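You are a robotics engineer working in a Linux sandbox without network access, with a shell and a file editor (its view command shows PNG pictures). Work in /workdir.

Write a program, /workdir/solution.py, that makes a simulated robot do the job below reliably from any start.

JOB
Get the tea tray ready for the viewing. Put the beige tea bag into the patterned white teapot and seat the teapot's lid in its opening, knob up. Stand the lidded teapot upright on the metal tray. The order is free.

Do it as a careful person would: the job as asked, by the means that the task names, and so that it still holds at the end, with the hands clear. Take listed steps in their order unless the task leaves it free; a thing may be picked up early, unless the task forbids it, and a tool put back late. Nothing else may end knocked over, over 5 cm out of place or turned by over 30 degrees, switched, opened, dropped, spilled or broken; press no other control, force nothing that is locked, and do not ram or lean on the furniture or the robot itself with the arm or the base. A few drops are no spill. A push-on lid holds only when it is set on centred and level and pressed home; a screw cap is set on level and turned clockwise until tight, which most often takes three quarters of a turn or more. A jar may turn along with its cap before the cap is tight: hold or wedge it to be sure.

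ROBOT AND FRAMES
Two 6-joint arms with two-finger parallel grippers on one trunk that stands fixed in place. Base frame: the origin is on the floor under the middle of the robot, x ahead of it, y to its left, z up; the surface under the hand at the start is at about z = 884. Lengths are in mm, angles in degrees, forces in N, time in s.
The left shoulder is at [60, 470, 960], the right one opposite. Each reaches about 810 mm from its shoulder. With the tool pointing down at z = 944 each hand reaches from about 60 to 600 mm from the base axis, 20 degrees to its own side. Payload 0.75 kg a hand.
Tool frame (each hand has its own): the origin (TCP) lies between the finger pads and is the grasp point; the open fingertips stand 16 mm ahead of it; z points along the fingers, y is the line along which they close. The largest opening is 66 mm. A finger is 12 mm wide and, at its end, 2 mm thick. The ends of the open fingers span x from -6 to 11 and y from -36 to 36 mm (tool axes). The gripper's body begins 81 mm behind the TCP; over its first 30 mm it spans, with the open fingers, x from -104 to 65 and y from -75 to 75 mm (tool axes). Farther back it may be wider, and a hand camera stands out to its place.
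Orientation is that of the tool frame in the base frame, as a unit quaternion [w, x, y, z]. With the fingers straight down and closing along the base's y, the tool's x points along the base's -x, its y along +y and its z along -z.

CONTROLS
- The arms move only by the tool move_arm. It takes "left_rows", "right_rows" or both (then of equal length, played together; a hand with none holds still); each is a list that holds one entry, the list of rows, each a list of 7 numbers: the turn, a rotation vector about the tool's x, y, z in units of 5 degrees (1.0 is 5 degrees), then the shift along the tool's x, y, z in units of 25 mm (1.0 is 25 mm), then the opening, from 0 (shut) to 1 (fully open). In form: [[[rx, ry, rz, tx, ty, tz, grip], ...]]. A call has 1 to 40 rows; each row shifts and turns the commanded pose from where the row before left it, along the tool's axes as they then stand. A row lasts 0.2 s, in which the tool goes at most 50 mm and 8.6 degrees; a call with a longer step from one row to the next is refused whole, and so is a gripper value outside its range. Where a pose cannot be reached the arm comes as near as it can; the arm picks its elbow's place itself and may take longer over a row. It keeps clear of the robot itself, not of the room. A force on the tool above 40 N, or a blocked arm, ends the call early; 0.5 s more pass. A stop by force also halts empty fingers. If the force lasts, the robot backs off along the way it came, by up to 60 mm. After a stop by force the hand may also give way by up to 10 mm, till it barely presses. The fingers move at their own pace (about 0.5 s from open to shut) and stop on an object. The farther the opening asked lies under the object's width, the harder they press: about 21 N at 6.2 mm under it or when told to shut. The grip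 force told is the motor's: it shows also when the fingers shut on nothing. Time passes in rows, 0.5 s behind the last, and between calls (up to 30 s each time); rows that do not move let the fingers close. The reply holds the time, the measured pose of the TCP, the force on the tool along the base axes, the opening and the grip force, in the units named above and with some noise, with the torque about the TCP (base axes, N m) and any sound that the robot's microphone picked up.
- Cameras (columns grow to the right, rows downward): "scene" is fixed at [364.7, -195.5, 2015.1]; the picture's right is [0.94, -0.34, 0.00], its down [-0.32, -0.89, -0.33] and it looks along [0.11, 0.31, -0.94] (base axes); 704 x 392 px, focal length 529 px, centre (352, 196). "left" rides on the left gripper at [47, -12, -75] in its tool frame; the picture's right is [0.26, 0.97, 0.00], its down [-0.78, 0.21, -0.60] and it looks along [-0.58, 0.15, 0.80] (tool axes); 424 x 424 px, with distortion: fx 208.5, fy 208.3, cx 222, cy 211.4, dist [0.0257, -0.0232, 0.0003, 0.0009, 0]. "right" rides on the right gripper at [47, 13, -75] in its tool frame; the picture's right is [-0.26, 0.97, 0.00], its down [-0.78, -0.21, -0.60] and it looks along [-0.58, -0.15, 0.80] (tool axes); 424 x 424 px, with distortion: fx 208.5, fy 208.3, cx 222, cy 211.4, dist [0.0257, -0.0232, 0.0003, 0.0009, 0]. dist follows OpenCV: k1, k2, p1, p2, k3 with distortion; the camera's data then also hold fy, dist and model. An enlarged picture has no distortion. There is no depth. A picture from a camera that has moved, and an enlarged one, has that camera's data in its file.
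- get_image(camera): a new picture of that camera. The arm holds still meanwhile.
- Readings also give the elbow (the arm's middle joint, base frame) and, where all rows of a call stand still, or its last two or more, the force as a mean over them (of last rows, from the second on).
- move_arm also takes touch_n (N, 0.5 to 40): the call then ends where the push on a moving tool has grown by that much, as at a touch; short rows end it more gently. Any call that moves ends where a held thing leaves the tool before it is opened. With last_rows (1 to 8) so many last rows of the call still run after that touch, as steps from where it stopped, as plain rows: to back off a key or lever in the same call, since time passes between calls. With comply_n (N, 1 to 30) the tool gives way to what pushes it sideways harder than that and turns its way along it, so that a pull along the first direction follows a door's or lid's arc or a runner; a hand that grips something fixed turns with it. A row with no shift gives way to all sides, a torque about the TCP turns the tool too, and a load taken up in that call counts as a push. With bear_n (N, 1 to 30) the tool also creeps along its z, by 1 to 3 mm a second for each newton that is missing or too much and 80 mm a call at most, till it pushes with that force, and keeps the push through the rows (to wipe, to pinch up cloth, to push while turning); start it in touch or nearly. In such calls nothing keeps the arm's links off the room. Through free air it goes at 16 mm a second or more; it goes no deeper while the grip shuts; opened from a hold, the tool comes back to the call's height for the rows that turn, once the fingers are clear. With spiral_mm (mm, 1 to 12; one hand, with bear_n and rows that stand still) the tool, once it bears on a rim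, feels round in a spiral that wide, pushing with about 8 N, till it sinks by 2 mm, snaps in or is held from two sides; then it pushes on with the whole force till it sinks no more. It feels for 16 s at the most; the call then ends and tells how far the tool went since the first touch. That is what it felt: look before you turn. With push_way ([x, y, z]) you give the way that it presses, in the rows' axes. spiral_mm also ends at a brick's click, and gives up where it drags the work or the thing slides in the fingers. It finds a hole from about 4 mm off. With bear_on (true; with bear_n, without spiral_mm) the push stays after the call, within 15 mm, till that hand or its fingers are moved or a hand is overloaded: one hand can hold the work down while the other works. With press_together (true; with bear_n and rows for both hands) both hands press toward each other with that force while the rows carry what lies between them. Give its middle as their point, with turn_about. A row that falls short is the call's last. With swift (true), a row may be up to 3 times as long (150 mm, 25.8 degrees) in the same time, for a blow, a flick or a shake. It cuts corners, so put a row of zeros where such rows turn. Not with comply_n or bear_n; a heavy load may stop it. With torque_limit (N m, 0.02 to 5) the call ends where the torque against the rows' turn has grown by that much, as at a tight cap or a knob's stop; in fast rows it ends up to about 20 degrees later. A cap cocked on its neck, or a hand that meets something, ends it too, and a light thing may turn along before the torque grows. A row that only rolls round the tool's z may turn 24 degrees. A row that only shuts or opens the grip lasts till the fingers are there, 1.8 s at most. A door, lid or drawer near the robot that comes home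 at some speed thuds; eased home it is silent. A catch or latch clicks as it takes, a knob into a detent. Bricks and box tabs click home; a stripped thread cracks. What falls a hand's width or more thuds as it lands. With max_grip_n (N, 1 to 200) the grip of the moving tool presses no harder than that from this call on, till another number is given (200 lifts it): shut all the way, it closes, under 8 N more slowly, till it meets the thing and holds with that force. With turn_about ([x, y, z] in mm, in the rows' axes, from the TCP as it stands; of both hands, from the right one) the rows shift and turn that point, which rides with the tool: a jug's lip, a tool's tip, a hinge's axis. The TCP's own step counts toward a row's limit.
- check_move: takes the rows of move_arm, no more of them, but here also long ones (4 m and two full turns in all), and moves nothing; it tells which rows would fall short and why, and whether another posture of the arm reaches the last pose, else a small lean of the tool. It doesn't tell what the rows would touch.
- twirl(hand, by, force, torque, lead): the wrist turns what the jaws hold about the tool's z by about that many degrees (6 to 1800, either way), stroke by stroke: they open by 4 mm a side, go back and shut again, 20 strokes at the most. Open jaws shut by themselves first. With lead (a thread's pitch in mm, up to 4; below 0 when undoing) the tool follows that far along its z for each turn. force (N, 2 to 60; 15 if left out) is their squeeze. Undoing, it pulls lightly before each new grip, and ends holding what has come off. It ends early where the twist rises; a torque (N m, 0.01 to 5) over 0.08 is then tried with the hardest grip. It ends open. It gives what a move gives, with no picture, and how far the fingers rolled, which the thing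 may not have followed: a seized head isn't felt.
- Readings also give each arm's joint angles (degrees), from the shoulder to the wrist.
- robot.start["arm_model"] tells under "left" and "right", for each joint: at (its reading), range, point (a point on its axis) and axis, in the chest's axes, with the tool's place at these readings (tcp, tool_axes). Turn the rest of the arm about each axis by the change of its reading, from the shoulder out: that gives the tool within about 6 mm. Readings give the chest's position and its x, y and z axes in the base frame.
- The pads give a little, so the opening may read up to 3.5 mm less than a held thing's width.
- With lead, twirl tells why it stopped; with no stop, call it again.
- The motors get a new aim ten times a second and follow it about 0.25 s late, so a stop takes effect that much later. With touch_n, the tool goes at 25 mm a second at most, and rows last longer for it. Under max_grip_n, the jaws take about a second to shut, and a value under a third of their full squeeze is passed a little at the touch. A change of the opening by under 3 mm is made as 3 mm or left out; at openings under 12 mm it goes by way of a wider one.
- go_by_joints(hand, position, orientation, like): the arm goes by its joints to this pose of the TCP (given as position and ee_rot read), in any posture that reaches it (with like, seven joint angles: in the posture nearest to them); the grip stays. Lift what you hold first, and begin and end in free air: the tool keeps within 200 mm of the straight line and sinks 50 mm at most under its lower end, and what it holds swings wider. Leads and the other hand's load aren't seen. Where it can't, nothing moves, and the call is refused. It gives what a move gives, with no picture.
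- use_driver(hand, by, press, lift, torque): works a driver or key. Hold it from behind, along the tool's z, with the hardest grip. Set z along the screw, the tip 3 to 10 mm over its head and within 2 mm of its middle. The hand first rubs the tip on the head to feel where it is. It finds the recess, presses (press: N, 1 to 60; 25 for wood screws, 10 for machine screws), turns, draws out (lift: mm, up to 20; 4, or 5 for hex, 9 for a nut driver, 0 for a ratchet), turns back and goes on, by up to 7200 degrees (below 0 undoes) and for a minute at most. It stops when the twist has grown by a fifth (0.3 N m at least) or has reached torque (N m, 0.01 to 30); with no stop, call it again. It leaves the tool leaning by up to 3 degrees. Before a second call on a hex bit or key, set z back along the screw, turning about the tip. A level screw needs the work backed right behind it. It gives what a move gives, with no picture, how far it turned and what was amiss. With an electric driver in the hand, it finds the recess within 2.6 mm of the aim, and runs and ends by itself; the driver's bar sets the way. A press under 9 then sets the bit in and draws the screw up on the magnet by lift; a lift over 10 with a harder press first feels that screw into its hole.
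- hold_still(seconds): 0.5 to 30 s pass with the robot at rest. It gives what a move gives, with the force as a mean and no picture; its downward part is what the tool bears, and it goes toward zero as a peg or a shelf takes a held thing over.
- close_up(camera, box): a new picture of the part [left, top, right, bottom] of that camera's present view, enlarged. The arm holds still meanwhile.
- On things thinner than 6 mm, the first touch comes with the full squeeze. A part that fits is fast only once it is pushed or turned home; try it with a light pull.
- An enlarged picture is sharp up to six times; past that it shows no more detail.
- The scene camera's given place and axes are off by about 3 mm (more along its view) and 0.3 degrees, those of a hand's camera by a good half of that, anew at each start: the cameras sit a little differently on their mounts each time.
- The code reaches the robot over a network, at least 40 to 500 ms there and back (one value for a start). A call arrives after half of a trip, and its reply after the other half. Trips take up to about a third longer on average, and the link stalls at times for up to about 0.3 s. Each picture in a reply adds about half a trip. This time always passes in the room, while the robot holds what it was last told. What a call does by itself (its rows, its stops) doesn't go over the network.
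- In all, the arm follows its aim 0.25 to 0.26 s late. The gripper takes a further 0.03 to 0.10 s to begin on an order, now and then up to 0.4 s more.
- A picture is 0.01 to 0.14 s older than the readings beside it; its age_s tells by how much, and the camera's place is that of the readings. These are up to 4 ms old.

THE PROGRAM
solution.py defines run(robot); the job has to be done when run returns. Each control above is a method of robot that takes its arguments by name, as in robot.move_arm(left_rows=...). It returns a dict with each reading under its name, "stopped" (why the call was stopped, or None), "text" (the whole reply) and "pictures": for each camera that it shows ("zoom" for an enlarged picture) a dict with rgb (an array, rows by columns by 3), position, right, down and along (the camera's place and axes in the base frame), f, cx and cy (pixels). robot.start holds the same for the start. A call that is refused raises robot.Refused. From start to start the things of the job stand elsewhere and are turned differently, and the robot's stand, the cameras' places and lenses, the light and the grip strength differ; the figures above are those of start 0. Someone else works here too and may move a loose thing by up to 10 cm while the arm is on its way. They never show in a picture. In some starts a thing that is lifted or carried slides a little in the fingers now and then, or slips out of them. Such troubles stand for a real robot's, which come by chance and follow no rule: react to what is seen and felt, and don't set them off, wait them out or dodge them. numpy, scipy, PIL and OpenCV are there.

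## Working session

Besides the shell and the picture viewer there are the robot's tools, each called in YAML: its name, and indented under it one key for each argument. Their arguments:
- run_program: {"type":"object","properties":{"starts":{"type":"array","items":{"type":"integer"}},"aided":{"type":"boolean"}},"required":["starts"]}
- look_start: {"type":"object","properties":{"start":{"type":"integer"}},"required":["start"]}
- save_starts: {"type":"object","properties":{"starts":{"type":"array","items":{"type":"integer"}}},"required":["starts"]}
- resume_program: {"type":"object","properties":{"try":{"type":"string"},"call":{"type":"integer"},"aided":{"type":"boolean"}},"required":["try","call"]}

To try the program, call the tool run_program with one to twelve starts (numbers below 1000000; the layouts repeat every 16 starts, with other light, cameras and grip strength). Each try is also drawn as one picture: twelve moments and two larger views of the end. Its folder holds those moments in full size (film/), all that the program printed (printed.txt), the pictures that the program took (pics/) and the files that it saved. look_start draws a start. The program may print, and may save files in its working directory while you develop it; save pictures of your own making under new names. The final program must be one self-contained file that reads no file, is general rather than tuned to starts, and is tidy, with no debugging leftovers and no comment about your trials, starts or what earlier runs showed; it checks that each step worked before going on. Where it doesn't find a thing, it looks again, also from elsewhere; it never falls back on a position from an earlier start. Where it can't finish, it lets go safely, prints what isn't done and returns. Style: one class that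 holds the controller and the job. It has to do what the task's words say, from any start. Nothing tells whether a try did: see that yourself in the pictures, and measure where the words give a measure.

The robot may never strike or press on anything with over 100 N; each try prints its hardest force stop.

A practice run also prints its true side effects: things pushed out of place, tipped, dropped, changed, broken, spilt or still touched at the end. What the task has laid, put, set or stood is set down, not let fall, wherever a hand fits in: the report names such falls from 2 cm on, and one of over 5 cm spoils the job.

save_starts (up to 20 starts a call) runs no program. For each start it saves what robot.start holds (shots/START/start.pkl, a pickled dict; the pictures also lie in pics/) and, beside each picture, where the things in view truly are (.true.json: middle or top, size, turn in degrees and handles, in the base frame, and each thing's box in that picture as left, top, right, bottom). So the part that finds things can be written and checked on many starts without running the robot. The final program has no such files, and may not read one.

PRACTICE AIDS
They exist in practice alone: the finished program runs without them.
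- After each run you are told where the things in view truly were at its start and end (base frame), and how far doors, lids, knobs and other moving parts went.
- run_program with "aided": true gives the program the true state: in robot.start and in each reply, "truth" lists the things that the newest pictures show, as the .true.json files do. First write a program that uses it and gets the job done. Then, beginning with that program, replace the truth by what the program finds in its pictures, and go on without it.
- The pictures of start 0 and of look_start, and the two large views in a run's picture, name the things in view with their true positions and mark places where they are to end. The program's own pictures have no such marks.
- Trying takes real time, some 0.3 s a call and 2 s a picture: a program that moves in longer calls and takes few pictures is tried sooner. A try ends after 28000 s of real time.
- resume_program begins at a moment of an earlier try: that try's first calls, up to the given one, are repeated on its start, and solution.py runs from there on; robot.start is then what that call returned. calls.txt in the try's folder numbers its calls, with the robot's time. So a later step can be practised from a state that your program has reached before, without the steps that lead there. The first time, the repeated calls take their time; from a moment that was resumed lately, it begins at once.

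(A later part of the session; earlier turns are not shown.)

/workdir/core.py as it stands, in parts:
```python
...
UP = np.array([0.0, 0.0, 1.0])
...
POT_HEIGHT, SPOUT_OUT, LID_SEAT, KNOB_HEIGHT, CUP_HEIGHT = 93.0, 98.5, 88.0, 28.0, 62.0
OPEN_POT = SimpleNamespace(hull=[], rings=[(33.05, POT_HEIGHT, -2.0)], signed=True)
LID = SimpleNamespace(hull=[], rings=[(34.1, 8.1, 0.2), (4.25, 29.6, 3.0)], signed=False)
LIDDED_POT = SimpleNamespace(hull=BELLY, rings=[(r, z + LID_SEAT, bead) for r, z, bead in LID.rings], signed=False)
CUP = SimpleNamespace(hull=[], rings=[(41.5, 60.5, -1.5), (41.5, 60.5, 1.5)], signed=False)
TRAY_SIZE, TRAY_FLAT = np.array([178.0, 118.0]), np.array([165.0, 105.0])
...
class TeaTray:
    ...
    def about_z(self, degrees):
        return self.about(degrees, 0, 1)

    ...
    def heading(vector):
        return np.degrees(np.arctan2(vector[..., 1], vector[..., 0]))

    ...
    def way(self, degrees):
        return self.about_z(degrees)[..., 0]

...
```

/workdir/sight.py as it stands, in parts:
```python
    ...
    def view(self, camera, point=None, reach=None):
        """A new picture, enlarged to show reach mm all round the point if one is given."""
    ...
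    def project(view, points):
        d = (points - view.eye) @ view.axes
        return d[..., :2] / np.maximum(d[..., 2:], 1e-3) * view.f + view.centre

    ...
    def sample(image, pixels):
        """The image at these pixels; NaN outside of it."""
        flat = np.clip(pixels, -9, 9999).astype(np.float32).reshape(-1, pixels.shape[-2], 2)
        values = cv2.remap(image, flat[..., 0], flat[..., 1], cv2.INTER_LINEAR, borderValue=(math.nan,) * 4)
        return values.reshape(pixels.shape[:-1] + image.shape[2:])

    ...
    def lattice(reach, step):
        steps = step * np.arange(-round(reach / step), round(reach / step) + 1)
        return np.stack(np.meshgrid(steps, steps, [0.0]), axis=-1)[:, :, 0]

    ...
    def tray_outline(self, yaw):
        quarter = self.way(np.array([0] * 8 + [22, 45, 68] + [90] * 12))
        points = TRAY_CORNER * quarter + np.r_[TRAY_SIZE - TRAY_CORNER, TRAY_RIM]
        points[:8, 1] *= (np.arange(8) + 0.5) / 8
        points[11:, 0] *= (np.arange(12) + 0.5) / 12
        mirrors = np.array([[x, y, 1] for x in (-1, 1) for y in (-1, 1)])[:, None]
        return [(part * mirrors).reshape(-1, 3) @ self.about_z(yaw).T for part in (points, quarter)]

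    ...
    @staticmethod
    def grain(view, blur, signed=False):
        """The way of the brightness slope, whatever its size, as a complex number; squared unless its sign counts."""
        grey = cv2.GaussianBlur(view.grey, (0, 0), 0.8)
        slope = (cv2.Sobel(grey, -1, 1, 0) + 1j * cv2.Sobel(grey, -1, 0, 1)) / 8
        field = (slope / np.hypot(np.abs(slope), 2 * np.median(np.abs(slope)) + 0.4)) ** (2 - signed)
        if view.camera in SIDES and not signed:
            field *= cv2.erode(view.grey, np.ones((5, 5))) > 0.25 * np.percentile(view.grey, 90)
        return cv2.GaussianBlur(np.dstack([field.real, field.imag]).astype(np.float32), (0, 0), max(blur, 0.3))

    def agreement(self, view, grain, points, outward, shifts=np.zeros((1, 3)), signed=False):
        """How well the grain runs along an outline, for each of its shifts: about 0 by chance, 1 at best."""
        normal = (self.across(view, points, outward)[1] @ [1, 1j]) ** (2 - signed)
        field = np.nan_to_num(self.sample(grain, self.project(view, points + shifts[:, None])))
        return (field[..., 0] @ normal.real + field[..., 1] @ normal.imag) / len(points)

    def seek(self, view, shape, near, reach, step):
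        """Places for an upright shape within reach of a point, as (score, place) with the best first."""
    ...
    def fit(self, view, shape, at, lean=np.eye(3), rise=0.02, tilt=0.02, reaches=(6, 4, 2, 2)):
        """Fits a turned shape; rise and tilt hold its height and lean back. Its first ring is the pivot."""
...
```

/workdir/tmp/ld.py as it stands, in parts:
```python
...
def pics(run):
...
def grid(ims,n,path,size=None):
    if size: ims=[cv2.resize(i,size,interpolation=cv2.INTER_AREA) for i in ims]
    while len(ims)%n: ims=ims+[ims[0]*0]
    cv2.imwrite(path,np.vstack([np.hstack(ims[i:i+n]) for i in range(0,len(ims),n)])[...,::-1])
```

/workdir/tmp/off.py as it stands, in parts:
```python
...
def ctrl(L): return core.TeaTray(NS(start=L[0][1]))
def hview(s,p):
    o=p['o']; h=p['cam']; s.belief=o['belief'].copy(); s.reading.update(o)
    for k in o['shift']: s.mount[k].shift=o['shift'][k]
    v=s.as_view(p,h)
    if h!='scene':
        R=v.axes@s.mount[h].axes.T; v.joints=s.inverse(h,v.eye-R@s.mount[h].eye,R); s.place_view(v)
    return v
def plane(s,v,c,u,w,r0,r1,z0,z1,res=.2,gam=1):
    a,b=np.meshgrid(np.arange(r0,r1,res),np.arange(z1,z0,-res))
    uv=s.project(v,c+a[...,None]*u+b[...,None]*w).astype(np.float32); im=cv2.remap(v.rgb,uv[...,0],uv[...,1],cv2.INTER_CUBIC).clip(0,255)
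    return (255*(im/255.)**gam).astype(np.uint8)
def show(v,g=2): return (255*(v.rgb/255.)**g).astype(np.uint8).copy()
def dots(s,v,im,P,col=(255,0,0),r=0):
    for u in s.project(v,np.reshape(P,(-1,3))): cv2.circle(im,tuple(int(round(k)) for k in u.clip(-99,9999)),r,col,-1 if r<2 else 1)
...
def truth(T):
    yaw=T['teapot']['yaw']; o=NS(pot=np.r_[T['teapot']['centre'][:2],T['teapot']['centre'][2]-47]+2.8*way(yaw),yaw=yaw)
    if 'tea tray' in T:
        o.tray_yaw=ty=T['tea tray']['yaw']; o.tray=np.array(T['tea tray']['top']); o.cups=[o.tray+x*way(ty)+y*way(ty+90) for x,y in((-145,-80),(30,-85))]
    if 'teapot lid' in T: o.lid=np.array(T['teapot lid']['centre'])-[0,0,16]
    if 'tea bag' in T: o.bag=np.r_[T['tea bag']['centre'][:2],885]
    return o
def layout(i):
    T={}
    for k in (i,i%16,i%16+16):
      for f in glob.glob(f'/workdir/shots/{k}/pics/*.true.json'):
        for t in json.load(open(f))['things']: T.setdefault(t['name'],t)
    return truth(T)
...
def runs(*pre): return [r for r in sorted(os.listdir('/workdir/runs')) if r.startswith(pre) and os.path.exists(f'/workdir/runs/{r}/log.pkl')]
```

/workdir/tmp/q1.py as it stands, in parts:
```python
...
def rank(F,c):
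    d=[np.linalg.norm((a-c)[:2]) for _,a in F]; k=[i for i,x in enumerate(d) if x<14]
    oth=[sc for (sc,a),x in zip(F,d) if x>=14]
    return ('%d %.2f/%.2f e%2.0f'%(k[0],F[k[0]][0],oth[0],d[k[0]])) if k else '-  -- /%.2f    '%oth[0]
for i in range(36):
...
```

View /workdir/tmp/a.png

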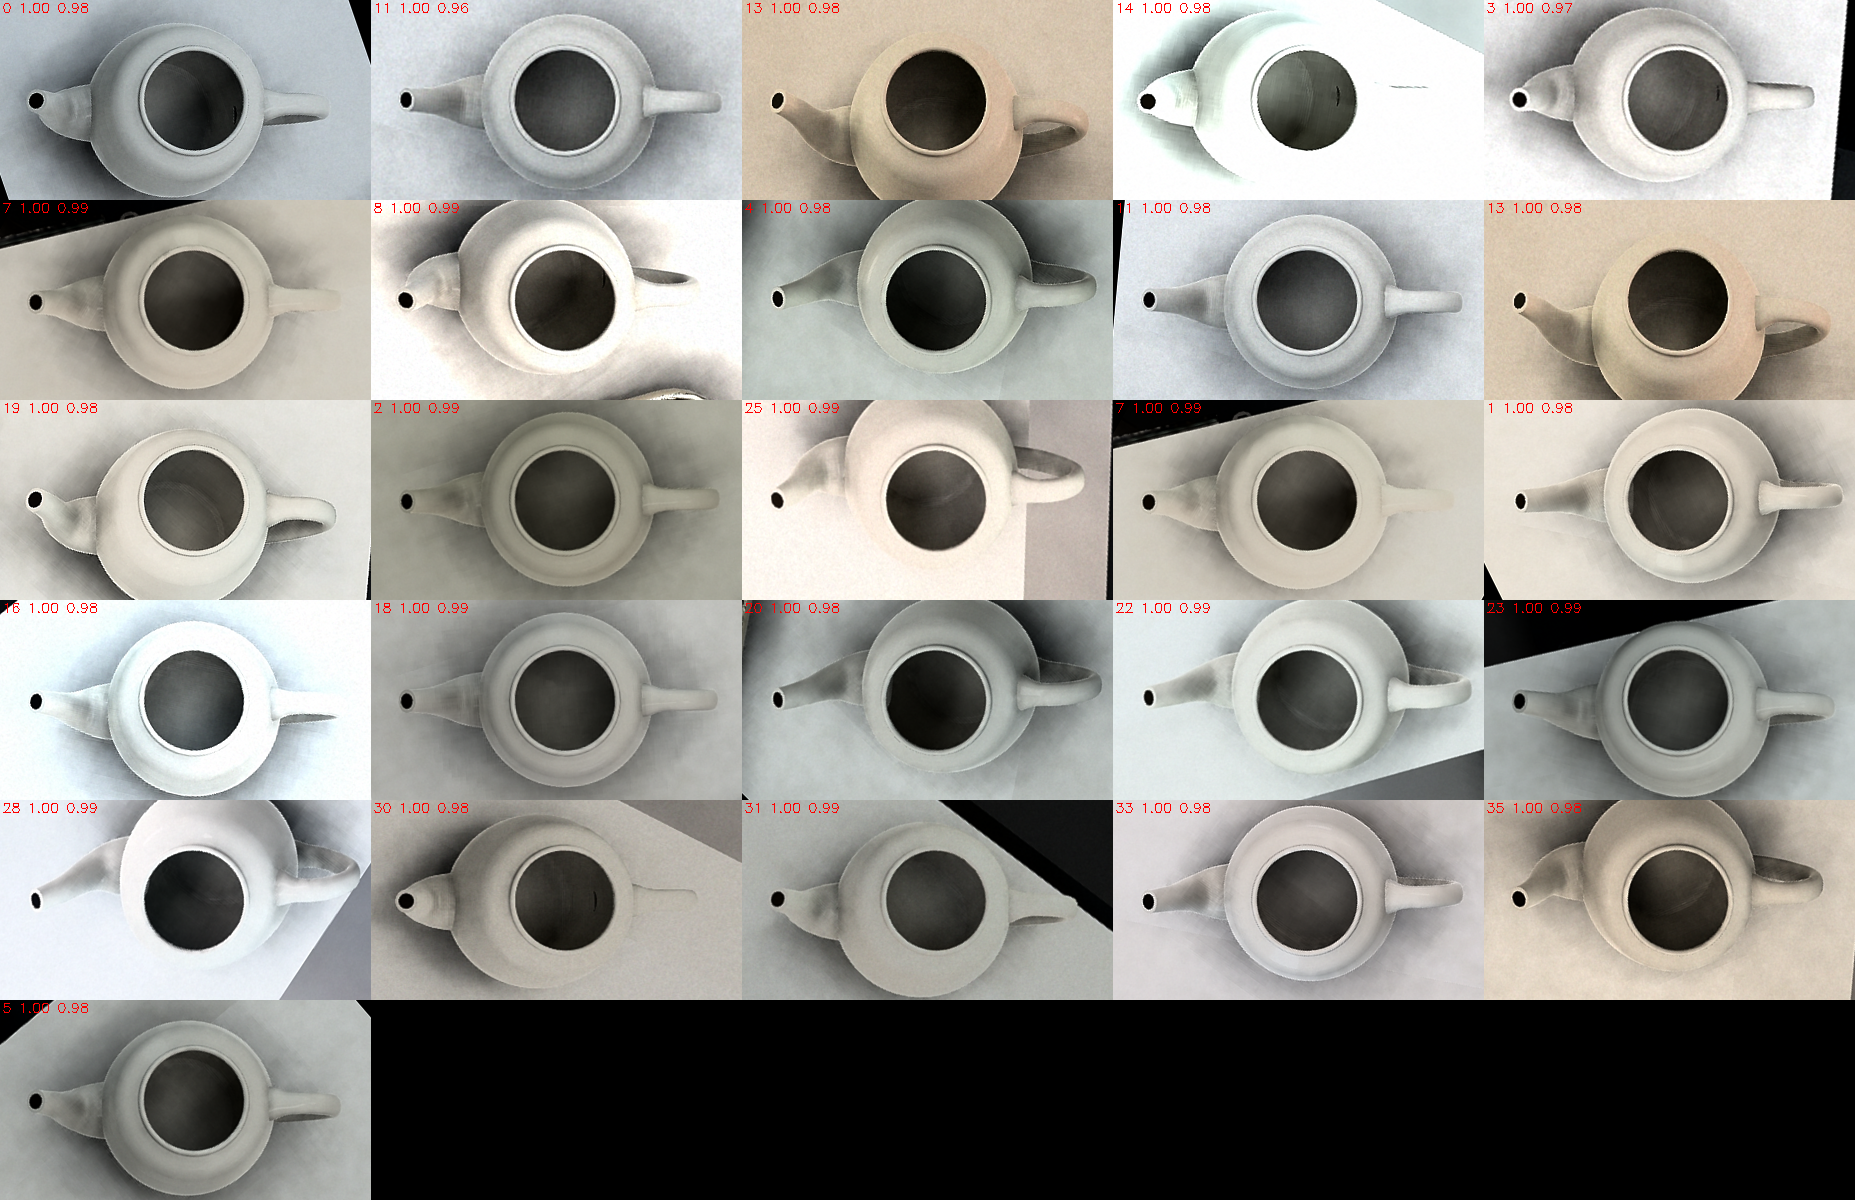

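```bash
cd /workdir && cat > things.py <<'E'

    # ---- things in pictures

    def pot_shape(self):
        return LIDDED_POT if self.pot.lidded else OPEN_POT

    def beyond_tray(self, points):
        """How far points lie beyond the tray's flat, along its length and its width."""
        return np.abs((points[..., :2] - self.tray.at[:2]) @ self.about_z(self.tray.yaw)[:2, :2]) - TRAY_FLAT

    def on_bare_counter(self, points):
        return (self.beyond_tray(points).max(axis=-1) > 25) & (np.linalg.norm((points - self.pot.at)[..., :2], axis=-1) > 45)

    def handle_way(self, view, at):
        """The heading of the pot's handle, which is opposite the spout's black hole; None if no hole shows."""
        grey = cv2.GaussianBlur(view.grey, (0, 0), 0.6)
        spots = (SPOUT_OUT + np.arange(-4, 4.1))[:, None, None] * self.way(np.arange(0, 360, 0.5))
        spots = at + POT_HEIGHT * UP + spots.reshape(-1, 1, 3)
        spokes = self.way(np.arange(0, 360, 30))
        core = self.sample(grey, self.project(view, spots + 1.2 * spokes)).mean(axis=1)
        lip = np.max([self.sample(grey, self.project(view, spots + out * spokes)) for out in (3.2, 4.2, 5.2, 6.2)], axis=0)
        depth = np.nan_to_num(np.sort(lip, axis=1)[:, 1] - 2 * core) / np.percentile(grey, 80)
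        self.depth = np.sort(depth.reshape(9,-1).max(0))[::-1][[0,24]]
        return self.heading(at - spots[depth.argmax(), 0]) if depth.max() > 0.15 else None

    @staticmethod
    def yellowness(rgb):
        return (rgb[..., 0] - rgb[..., 2]) / (rgb.sum(axis=-1) + 60)

    def seek_bag(self, view, near, reach):
        """Places of bag-sized patches that are yellower than all round them, as (score, place) with the best first."""
        places = near + self.lattice(reach + 45, 3.0)
        rgb = self.sample(view.rgb, self.project(view, places + 8 * UP))
        lit = np.nan_to_num(rgb.max(axis=-1)) > 0.3 * np.percentile(view.grey, 90)
        yellow = cv2.blur(np.where(lit, self.yellowness(rgb), np.median(self.yellowness(view.rgb))), (7, 7))
        around = np.array([np.roll(yellow, (14 * spoke[:2]).round().astype(int), (0, 1))
                           for spoke in self.way(np.arange(0, 360, 30))])
        score = np.where(self.on_bare_counter(places), yellow - np.sort(around, axis=0)[-2], 0)
        peaks = (score > 0.008) & (score == cv2.dilate(score, np.ones((21, 21))))
        return sorted(zip(score[peaks], places[peaks]), key=lambda pair: -pair[0])

    def measure_bag(self, view, near):
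        """The place and heading of a bag that lies at about this point, or None."""
        rgb = self.sample(view.rgb, self.project(view, near + self.lattice(50, 1.0) + 8 * UP))
        lit = np.nan_to_num(rgb.max(axis=-1)) > 0.3 * np.percentile(view.grey, 90)
        if lit[42:59, 42:59].mean() < 0.7:
            return None
        ground = np.percentile(self.yellowness(rgb[lit]), 35)
        yellow = cv2.GaussianBlur(np.where(lit, self.yellowness(rgb) - ground, 0), (0, 0), 1.0)
        level = np.median(yellow[42:59, 42:59])
        patches = cv2.connectedComponents(cv2.morphologyEx(np.uint8(yellow > 0.6 * level), cv2.MORPH_OPEN, np.ones((7, 7))))[1]
        if level < 0.015 or not patches[50, 50]:
            return None
        (x, y), sides, yaw = cv2.minAreaRect(np.argwhere(patches == patches[50, 50])[:, ::-1].astype(np.float32))
        self.bagstat = level, sides
        return SimpleNamespace(at=near + [x - 50, y - 50, 0], yaw=yaw) if 16 < min(sides) and 30 < max(sides) < 62 else None

    def seek_tray(self, view, near, reach, step, yaws):
        """The best score, place and heading for the tray's rim."""
        grain = self.grain(view, 0.5 * step * view.f / np.linalg.norm(near - view.eye))
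        shifts = self.lattice(reach, step).reshape(-1, 3)
        best = -1, near, 0
        for yaw in yaws:
            points, outward = self.tray_outline(yaw)
            score = self.agreement(view, grain, near + points, outward, shifts)
            if score.max() > best[0]:
                best = score.max(), near + shifts[score.argmax()], yaw
        return best

    def cup_handle(self, view, at):
        """The heading in which two edges run out from a cup as those of its handle would."""
        grain = self.grain(view, 0.7)
        edge = np.array([[out, side * 4.5, height] for out, height in ((50, 54), (54, 54), (58, 53), (62, 50), (65, 46))
                         for side in (-1, 1)])
        headings = np.arange(0, 360, 3)
        score = [self.agreement(view, grain, at + edge @ R.T, np.tile(R[:, 1], (len(edge), 1)))[0]
                 for R in self.about_z(headings)]
        self.hscore = np.array(score)
        return headings[np.argmax(score)]
E
cat > tmp/q3.py <<'E'
from off import *
def rank(F,c,lim=18):
    d=[np.linalg.norm((a-c)[:2]) for _,a in F]; k=[i for i,x in enumerate(d) if x<lim]
    oth=[sc for (sc,a),x in zip(F,d) if x>=lim]+[0]
    return ('%d %.2f/%.2f'%(k[0],F[k[0]][0],oth[0])) if k else '-  -- /%.2f'%oth[0]
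w=lambda a:(a+180)%360-180
for r in runs('004','010','011','012'):
    L,P=pics(r); s=ctrl(L); V={}
    for p in P:
        p['o'].setdefault('belief',s.belief); p['o'].setdefault('shift',{})
        if p['cam']=='scene' and p['tag'] not in V: V[p['tag']]=hview(s,p)
    T=layout(int(r.split('start')[1])); t=time.time()
    f=s.fit(V['pot'],OPEN_POT,s.seek(V['pot'],OPEN_POT,T.pot,20,1.5)[0][1],rise=3,tilt=3); off=f.at-T.pot
    yaw=s.handle_way(V['pot'],f.at); s.pot=NS(at=f.at,lidded=False); o='%2s sp %4.1f %s'%(r[9:],w(yaw-T.yaw),s.depth)
    mid=np.array([500,130,885.])
    sc,at,ty=s.seek_tray(V['full'],mid,400,9,range(0,180,5)); sc2,at,ty=s.seek_tray(V['tray'],at,14,2,ty+np.arange(-5,5.1,.5)); s.tray=NS(at=at,yaw=ty)
    o+=' tray %.2f %.2f %s %4.1f'%(sc,sc2,(at-T.tray-off)[:2].round(),w(2*(ty-T.tray_yaw))/2)
    F=s.seek(V['tray'],CUP,at+4*UP,200,2); o+=' cups %s'%np.array([sc for sc,_ in F[:3]])
    for _,c in F[:2]: o+=' %4d %.2f'%(w(s.cup_handle(V['tray'],c)-T.tray_yaw),s.hscore.max())
    F=[x for x in s.seek(V['full'],LID,mid,480,3) if s.on_bare_counter(x[1])]; o+=' lid '+rank(F,T.lid+off)
    F=s.seek(V['lid'],LID,T.lid+off,20,1.5); f=s.fit(V['lid'],LID,F[0][1],rise=3,tilt=3); o+=' z %.2f %.2f %.2f %2.0f'%(F[0][0],f.score,f.share,np.linalg.norm(f.at-T.lid-off))
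    F=s.seek_bag(V['full'],mid,480); o+=' bag '+rank([(100*a,b) for a,b in F],T.bag+off); b=s.measure_bag(V['bag'],F[0][1]); o+=' %s %.0f'%(b and (b.at-T.bag-off)[:2].round(),b and b.yaw%90 or 0)
    print(o.replace('. ',' ').replace('.]',']'))
print(time.time()-t)
E
cd tmp && PARTS="core.py sight.py things.py" python3 q3.py
```

```text
 0 sp -0.5 [ 0.82 -0.69] tray 0.58 0.66 [ 1 -4]  1.0 cups [0.82 0.78 0.31]  -15 0.54  -18 0.62 lid 0 0.41/0.34 z 0.57 0.64 0.53  1 bag 1 5.95/15.57 None 0
11 sp -0.5 [ 0.82 -0.89] tray 0.67 0.79 [-6  4] -2.0 cups [0.83 0.81 0.35]    0 0.63  114 0.65 lid 0 0.42/0.39 z 0.69 0.81 0.90  5 bag 1 6.17/15.38 None 0
13 sp  0.5 [ 0.66 -0.75] tray 0.53 0.68 [0 1]  0.0 cups [0.76 0.74 0.35]  -16 0.63  -13 0.51 lid 0 0.29/0.28 z 0.50 0.64 0.78  0 bag 0 6.34/2.81 [ 1 -0] 0
14 sp -1.0 [ 0.72 -0.8 ] tray 0.58 0.74 [ 3 -6]  0.5 cups [0.76 0.75 0.57]  -20 0.48 -167 0.86 lid 3 0.36/0.42 z 0.46 0.45 0.26  6 bag 0 3.40/1.90 [-2 -1] 0
 3 sp -2.0 [ 0.79 -0.04] tray 0.48 0.69 [  7 -10]  0.0 cups [0.86 0.8  0.33]  106 0.75  -23 0.53 lid 0 0.55/0.39 z 0.68 0.83 0.71  4 bag 0 6.36/1.14 [ 2 -2] 0
 7 sp  0.0 [0.72 0  ] tray 0.75 0.86 [-13  11]  0.5 cups [0.86 0.85 0.34]  107 0.67 -148 0.36 lid 0 0.48/0.33 z 0.72 0.83 0.79  6 bag 0 6.33/0.95 [-0  6] 0
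 8 sp -1.0 [ 0.79 -0.23] tray 0.62 0.78 [-13  -1] -0.5 cups [0.89 0.86 0.66]    2 0.53   92 0.82 lid 3 0.28/0.42 z 0.61 0.77 0.84  2 bag 1 6.26/13.51 None 0
 4 sp -1.5 [ 0.8  -0.46] tray 0.65 0.74 [-1 -9]  0.0 cups [0.84 0.79 0.33]    0 0.45  102 0.73 lid 0 0.44/0.38 z 0.63 0.77 0.82  3 bag 2 6.37/10.49 None 0
11 sp -1.0 [ 0.84 -0.93] tray 0.67 0.77 [0 0] -1.0 cups [0.79 0.75 0.33]    0 0.55  111 0.68 lid 0 0.43/0.36 z 0.67 0.83 0.92 14 bag 1 6.12/15.56 None 0
13 sp  0.5 [ 0.59 -0.78] tray 0.54 0.66 [0 3]  0.0 cups [0.77 0.74 0.34]  -16 0.49  -13 0.51 lid 0 0.31/0.27 z 0.48 0.63 0.77  0 bag 0 6.34/1.75 [ 1 -0] 0
19 sp  1.0 [ 0.78 -0.73] tray 0.54 0.66 [-8 10] -0.5 cups [0.87 0.8  0.35]  -29 0.48  -26 0.52 lid 0 0.58/0.42 z 0.75 0.90 0.85  1 bag 0 6.35/2.12 [0 2] 0
 2 sp  0.0 [ 0.77 -0.9 ] tray 0.69 0.83 [-4  5] -0.5 cups [0.85 0.84 0.36]  101 0.84 -154 0.66 lid 0 0.44/0.33 z 0.74 0.90 0.88 10 bag 0 6.31/0.00 [-0 -1] 0
25 sp  0.0 [ 0.62 -0.76] tray 0.57 0.76 [-7 -8]  0.0 cups [0.85 0.79 0.33]   -3 0.54   96 0.89 lid 0 0.44/0.32 z 0.49 0.60 0.69  1 bag 0 6.38/2.47 [2 0] 0
 7 sp  0.0 [ 0.66 -0  ] tray 0.75 0.86 [-13  12]  0.5 cups [0.85 0.85 0.34]   11 0.35  110 0.66 lid 0 0.51/0.31 z 0.69 0.77 0.78  4 bag 0 6.32/0.87 [-0  6] 0
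 1 sp  1.5 [ 0.77 -0.84] tray 0.67 0.80 [  5 -12] -2.0 cups [0.9  0.86 0.36]  -16 0.72  -19 0.58 lid 0 0.57/0.42 z 0.69 0.79 0.81  4 bag 0 6.22/1.08 [-3  2] 0
16 sp  0.0 [ 0.83 -0.98] tray 0.60 0.80 [ 7 -6]  0.0 cups [0.8  0.75 0.35]    9 0.44    9 0.45 lid 0 0.44/0.31 z 0.75 0.89 0.86  5 bag 0 5.09/0.00 [0 1] 0
18 sp  0.0 [ 0.76 -0.9 ] tray 0.56 0.73 [-2  7]  0.0 cups [0.87 0.8  0.33]   -1 0.59   98 0.68 lid 0 0.46/0.36 z 0.76 0.86 0.85  7 bag 0 6.17/0.00 [-1  0] 0
20 sp  0.5 [ 0.85 -0.45] tray 0.61 0.72 [-11  -7] -1.0 cups [0.85 0.84 0.37]   -9 0.41   99 0.67 lid 0 0.54/0.34 z 0.58 0.77 0.85  5 bag 2 6.39/11.39 None 0
22 sp -1.5 [ 0.72 -0.54] tray 0.56 0.70 [10 -9]  0.0 cups [0.84 0.66 0.34]  -11 0.75   -2 0.52 lid 0 0.56/0.38 z 0.67 0.79 0.65  3 bag 0 6.15/0.90 [-2  1] 0
23 sp  2.5 [ 0.75 -0  ] tray 0.70 0.83 [-6  4]  0.5 cups [0.91 0.86 0.35]   11 0.59  -25 0.66 lid 0 0.64/0.45 z 0.72 0.74 0.60  5 bag 0 6.26/0.80 [ 4 -0] 0
28 sp  0.5 [ 0.72 -0.68] tray 0.63 0.78 [-11  -7]  0.5 cups [0.86 0.82 0.42] -161 0.62   94 0.90 lid 0 0.47/0.35 z 0.57 0.69 0.75  1 bag 0 6.13/0.87 [0 1] 0
30 sp -1.0 [ 0.77 -0.61] tray 0.53 0.69 [ -6 -12]  0.5 cups [0.8  0.79 0.45]   10 0.47 -164 0.60 lid 0 0.47/0.38 z 0.47 0.58 0.73 11 bag 0 6.24/1.08 [-3 -0] 0
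31 sp -2.5 [ 0.76 -0.04] tray 0.53 0.72 [-9  5] -2.0 cups [0.8  0.76 0.31]  -27 0.44  108 0.55 lid 1 0.31/0.34 z 0.68 0.82 0.89  4 bag 1 6.23/17.55 None 0
33 sp -0.0 [ 0.83 -0.89] tray 0.59 0.81 [ 8 -8] -0.5 cups [0.86 0.85 0.31]  -13 0.64   -1 0.58 lid 0 0.43/0.39 z 0.74 0.87 0.90  1 bag 0 6.21/0.98 [1 1] 0
35 sp -1.5 [ 0.83 -0.68] tray 0.63 0.73 [-6 -9]  0.0 cups [0.83 0.82 0.37] -164 0.61   94 0.85 lid 0 0.55/0.34 z 0.63 0.78 0.83  2 bag 0 6.36/1.21 [ 2 -3] 0
 5 sp  0.0 [ 0.78 -0.86] tray 0.56 0.67 [-0 -1] -0.5 cups [0.86 0.81 0.58]  -14 0.67  -11 0.72 lid 0 0.60/0.43 z 0.71 0.85 0.82  5 bag 0 6.40/1.40 [-1  1] 0
1.8907372951507568
```

```bash
cd /workdir/tmp && cat > q4.py <<'E'
from off import *
ims=[];D=[]
for r in runs('010','011','012'):
    L,P=pics(r); s=ctrl(L); V={}
    for p in P:
        if p['cam']=='scene' and p['tag'] not in V: V[p['tag']]=hview(s,p); T=truth(p['o']['T']) if p['tag']=='tray' else None or locals().get('T')
    v=V['tray']; F=s.seek(v,CUP,T.tray,200,2)[:2]
    C=[s.fit(v,CUP,c,rise=3,tilt=3).at for _,c in F]
    off=np.mean([c-min(T.cups,key=lambda k:np.linalg.norm(k-c)) for c in C],0); off[2]=0
    D.append((s,v,T,off,s.grain(v,1.)))
    if len(ims)<12 and r[9:] not in ('11','13'): ims.append(plane(s,v,T.tray+off+12*UP,way(T.tray_yaw),way(T.tray_yaw+90),-215,200,-165,135,.9,1.3))
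grid(ims,4,'a.png')
for h in (0,6,10,14,17):
    row=[]
    for d in np.arange(-16,7,2):
        core.TRAY_SIZE=np.array([180.,120])+d; core.TRAY_RIM=h
        row.append(np.mean([s.agreement(v,g,np.r_[(T.tray+off)[:2],885]+s.tray_outline(T.tray_yaw)[0],s.tray_outline(T.tray_yaw)[1])[0] for s,v,T,off,g in D]))
    print(h,np.array(row))
E
PARTS="core.py sight.py things.py" python3 q4.py
```

```text
0 [0.16 0.26 0.36 0.45 0.5  0.58 0.64 0.63 0.61 0.61 0.62 0.59]
6 [0.19 0.29 0.39 0.47 0.55 0.6  0.62 0.62 0.59 0.6  0.62 0.58]
10 [0.21 0.31 0.4  0.5  0.57 0.6  0.6  0.62 0.59 0.59 0.6  0.57]
14 [0.23 0.32 0.41 0.52 0.58 0.58 0.6  0.63 0.59 0.58 0.58 0.56]
17 [0.24 0.33 0.43 0.53 0.57 0.57 0.61 0.61 0.58 0.56 0.56 0.55]
```

View /workdir/tmp/a.png

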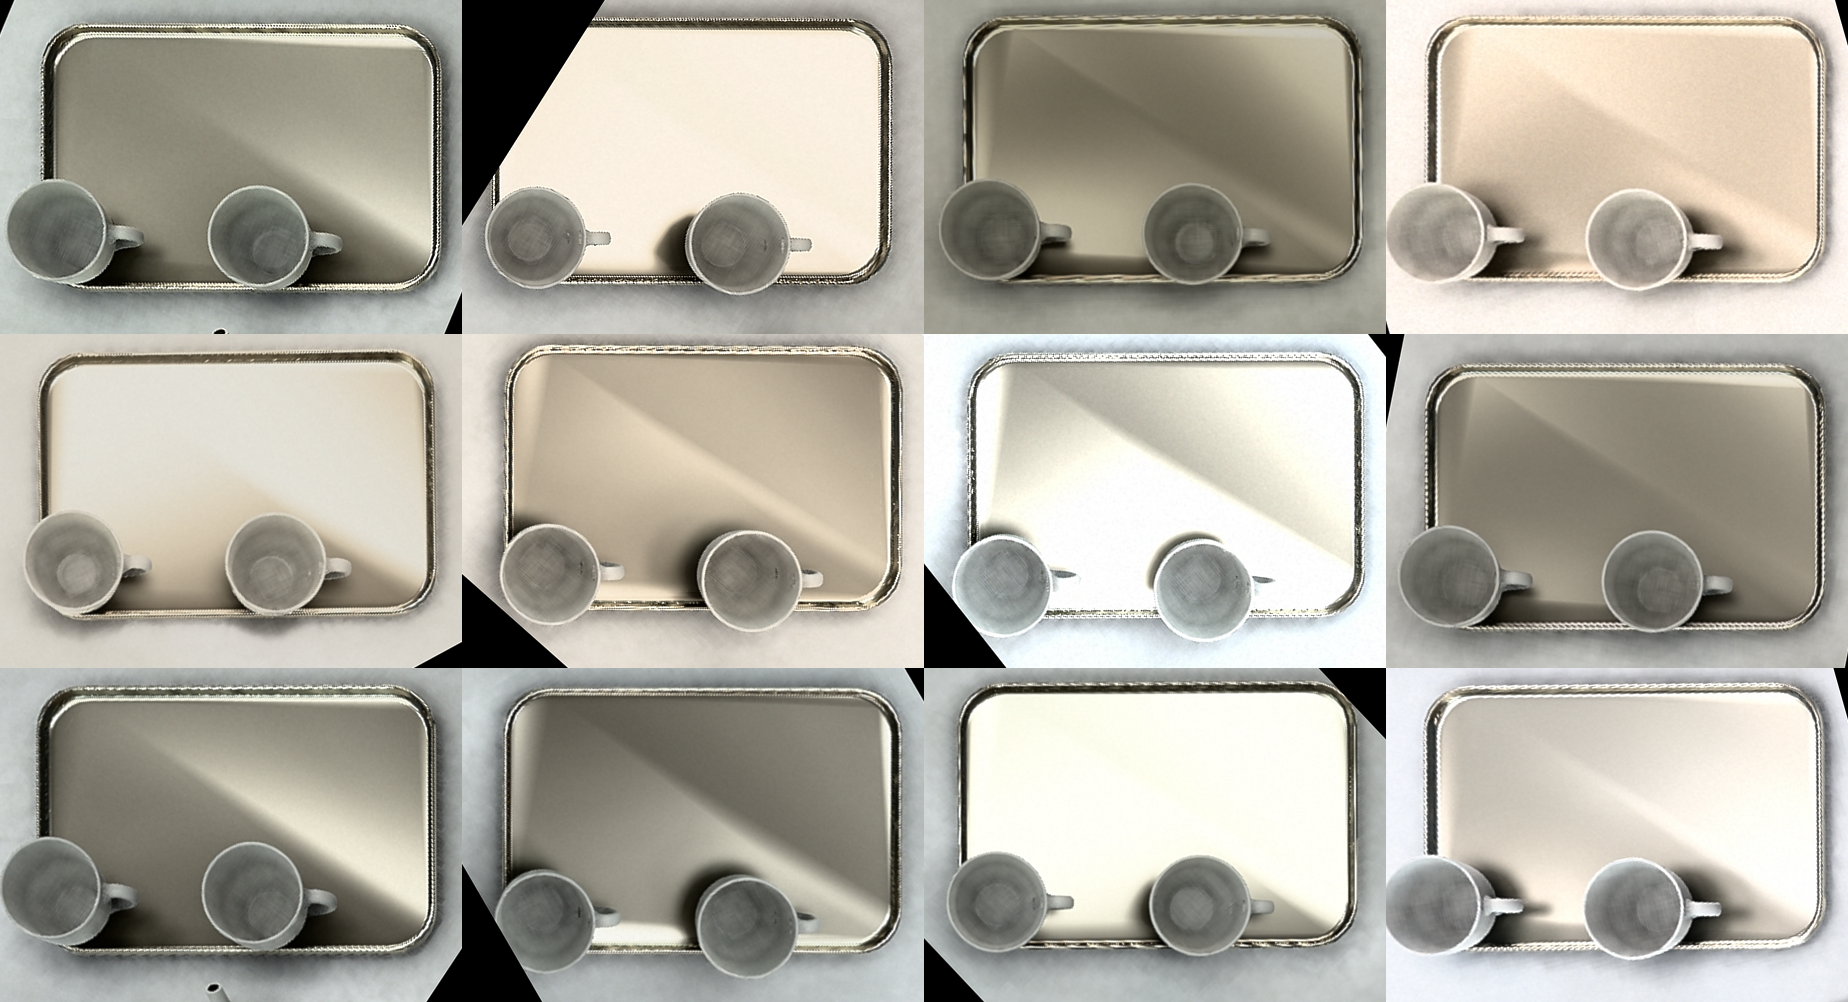

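```bash
cd /workdir && python3 - <<'E'
s=open('sight.py').read()
s=s.replace('''def grain(view, blur, signed=False):
        """The way of the brightness slope, whatever its size, as a complex number; squared unless its sign counts."""''','''def grain(view, blur, signed=False, faint=0.4):
        """The way of every brightness slope that is more than faint, as a complex number; squared unless signed."""''')
s=s.replace("2 * np.median(np.abs(slope)) + 0.4))","2 * np.median(np.abs(slope)) + faint))")
open('sight.py','w').write(s)
s=open('things.py').read()
s=s.replace("grain = self.grain(view, 0.5 * step * view.f / np.linalg.norm(near - view.eye))","grain = self.grain(view, max(0.5 * step, 4) * view.f / np.linalg.norm(near - view.eye), faint=TF)")
a=s.index("    def cup_handle")
s=s[:a]+'''    def cup_handle(self, view, at):
        """The heading in which two edges run out from a cup for the length of a handle, and no farther."""
        grain = self.grain(view, 0.7, faint=HF)
        turns = self.about_z(np.arange(0, 360, 3))

        def edges(outs):
            points = np.array([[out, side, HZ] for out in outs for side in (-HW, HW)])
            return np.array([self.agreement(view, grain, at + points @ R.T, np.tile(R[:, 1], (len(points), 1)))[0]
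                             for R in turns])

        self.hscore = edges(range(48, 63, 2)) - np.maximum(maximum_filter1d(edges(range(76, 100, 4)), 5, mode="wrap"), 0)
        return 3.0 * np.argmax(self.hscore)
'''
open('things.py','w').write(s)
E
cd tmp && cat > q5.py <<'E'
from off import *
D=[]; w=lambda a:(a+180)%360-180
for r in runs('010','011','012'):
    L,P=pics(r); s=ctrl(L); V={}
    for p in P:
        if p['cam']=='scene' and p['tag'] not in V: V[p['tag']]=hview(s,p); T=truth(p['o']['T']) if p['tag']=='tray' else None or locals().get('T')
    v=V['tray']; F=s.seek(v,CUP,T.tray,200,2)[:2]
    C=[s.fit(v,CUP,c,rise=3,tilt=3).at for _,c in F]
    off=np.mean([c-min(T.cups,key=lambda k:np.linalg.norm(k-c)) for c in C],0); off[2]=0
    D.append((s,v,T,off,C))
for core.TF in (4,12):
  for d,core.TRAY_RIM in ((-4,12),(-6,12),(-6,8),(-8,10)):
    core.TRAY_SIZE=np.array([180.,120])+d; E=[]
    for s,v,T,off,C in D:
        c=np.r_[(T.tray+off)[:2],885]; sc,at,y=s.seek_tray(v,c,14,1.,T.tray_yaw+np.arange(-3,3.1,.5)); E.append([*((at-c)@s.about_z(T.tray_yaw))[:2],y-T.tray_yaw,sc])
    print(core.TF,d,core.TRAY_RIM,np.mean(E,0),np.std(E,0),np.abs(E).max(0),np.min(E,0)[3].round(2))
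for core.HF in (.4,3):
  for core.HZ,core.HW in ((48,6),(52,6),(52,5),(44,6)):
    E=np.array([w(s.cup_handle(v,c)-T.tray_yaw) for s,v,T,off,C in D for c in C]); print(core.HF,core.HZ,core.HW,(abs(E)>20).sum(),E[abs(E)>20],E[abs(E)<=20].std().round(1))
E
PARTS="core.py sight.py things.py" python3 q5.py
```

```text
4 -4 12 [-1.04 -2.   -0.13  0.52] [3.76 4.08 0.62 0.05] [11.76 13.03  2.    0.62] 0.44
4 -6 12 [-0.43 -1.02 -0.03  0.52] [3.45 4.43 0.55 0.05] [ 9.84 11.99  1.    0.61] 0.43
4 -6 8 [-0.13 -0.5   0.    0.51] [3.34 4.1  0.56 0.05] [ 8.91 10.99  1.    0.6 ] 0.43
4 -8 10 [ 0.2   0.36 -0.08  0.48] [3.05 4.49 0.67 0.05] [ 7.98 10.99  1.5   0.58] 0.4
12 -4 12 [-1.03 -1.26 -0.11  0.37] [4.02 4.36 0.48 0.04] [11.83 12.03  1.    0.44] 0.3
12 -6 12 [-0.41 -0.68 -0.03  0.38] [3.42 4.54 0.5  0.04] [ 9.84 11.99  1.    0.45] 0.31
12 -6 8 [-0.25 -0.32 -0.05  0.37] [3.36 4.18 0.48 0.04] [ 7.91 10.99  1.    0.44] 0.31
12 -8 10 [ 0.16  0.45 -0.08  0.35] [3.01 4.53 0.59 0.04] [ 7.98 10.96  1.    0.42] 0.29
0.4 48 6 3 [ -43. -145.  116.] 7.3
0.4 52 6 4 [ -32.  -43. -145.  119.] 7.1
0.4 52 5 6 [ -45.  -35.  -43. -148.   23.  119.] 7.0
0.4 44 6 6 [-151.  -44.  -43. -145.  -25.  116.] 5.7
3 48 6 5 [-151.  -32. -145.  -28.  116.] 6.4
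3 52 6 3 [ -32. -145.  119.] 7.1
3 52 5 3 [ -35. -148.  119.] 7.0
3 44 6 7 [-151.  -38. -145. -150.  -28.  -25.  116.] 5.2
```

```bash
cd /workdir/tmp && sed -i '/^for core.TF/,$d' q5.py && cat >> q5.py <<'E'
core.TF=8; core.TRAY_SIZE=np.array([174.,114]); core.TRAY_RIM=9; core.HF,core.HZ,core.HW=1.5,52,6
ims=[]
for r,(s,v,T,off,C) in zip(runs('010','011','012'),D):
    c=np.r_[(T.tray+off)[:2],885]; sc,at,y=s.seek_tray(v,c,14,1.,T.tray_yaw+np.arange(-3,3.1,.5))
    e=((at-c)@s.about_z(T.tray_yaw))[:2]; hs=[s.cup_handle(v,k) for k in C]
    print(r[9:],off[:2].round(),e.round(),y-T.tray_yaw,[((k-at)@s.about_z(y))[:2].round().tolist() for k in sorted(C,key=lambda k:(k-at)@way(y))],w(np.array(hs)-T.tray_yaw))
    if abs(e).max()>7 or abs(w(np.array(hs)-T.tray_yaw)).max()>20:
        im=show(v,1.3); dots(s,v,im,at+s.tray_outline(y)[0],r=1)
        for k,h in zip(C,hs): dots(s,v,im,k+52*UP+60*way(h),(0,0,255),3)
        ims.append(im[:,100:604])
grid(ims[:6],3,'a.png')
E
PARTS="core.py sight.py things.py" python3 q5.py
```

```text
4 [6. 3.] [ 1. -6.] 0.0 [[-143.0, -74.0], [26.0, -79.0]] [-6. -6.]
11 [12. -2.] [-4. -6.] -1.0 [[-142.0, -72.0], [37.0, -82.0]] [-3. -9.]
13 [-4.  0.] [2. 1.] -0.5 [[-147.0, -83.0], [29.0, -84.0]] [11. 11.]
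19 [  9. -12.] [-9. -2.] 0.5 [[-147.0, -77.0], [48.0, -84.0]] [-32.  -2.]
2 [-5. -2.] [-0.  2.] 0.5 [[-146.0, -82.0], [30.0, -86.0]] [2. 2.]
25 [-5. -2.] [-1.  1.] 0.0 [[-143.0, -78.0], [30.0, -89.0]] [3. 0.]
7 [-5. -2.] [-2.  1.] 0.5 [[-143.0, -80.0], [31.0, -85.0]] [2. 2.]
1 [ 1. -6.] [1. 4.] -0.5 [[-142.0, -91.0], [26.0, -83.0]] [-145.   14.]
16 [-6. -8.] [ 3. -4.] -0.5 [[-144.0, -78.0], [24.0, -80.0]] [9. 9.]
18 [5. 2.] [  0. -11.] 0.5 [[-146.0, -69.0], [29.0, -73.0]] [-13. -10.]
20 [ 10. -12.] [-4. -1.] 0.5 [[-142.0, -74.0], [34.0, -88.0]] [-3. -3.]
22 [-3. -2.] [ 1. -2.] 0.0 [[-144.0, -77.0], [28.0, -84.0]] [10. 10.]
23 [ 6. -8.] [-4.  3.] 0.5 [[-145.0, -80.0], [38.0, -89.0]] [17.  2.]
28 [-12.  -0.] [-3.  1.] 0.5 [[-142.0, -79.0], [31.0, -88.0]] [4. 1.]
30 [-4. -7.] [ 2. -1.] 0.0 [[-146.0, -79.0], [28.0, -84.0]] [7. 7.]
31 [ 1. -5.] [2. 3.] -0.5 [[-145.0, -82.0], [27.0, -89.0]] [3. 3.]
33 [ 9. -5.] [7. 9.] -1.0 [[-154.0, -89.0], [27.0, -95.0]] [ 11. 119.]
35 [1. 1.] [1. 2.] 0.0 [[-145.0, -80.0], [28.0, -89.0]] [4. 1.]
5 [4. 1.] [ 1. -1.] 0.0 [[-147.0, -79.0], [30.0, -84.0]] [10. 10.]
```

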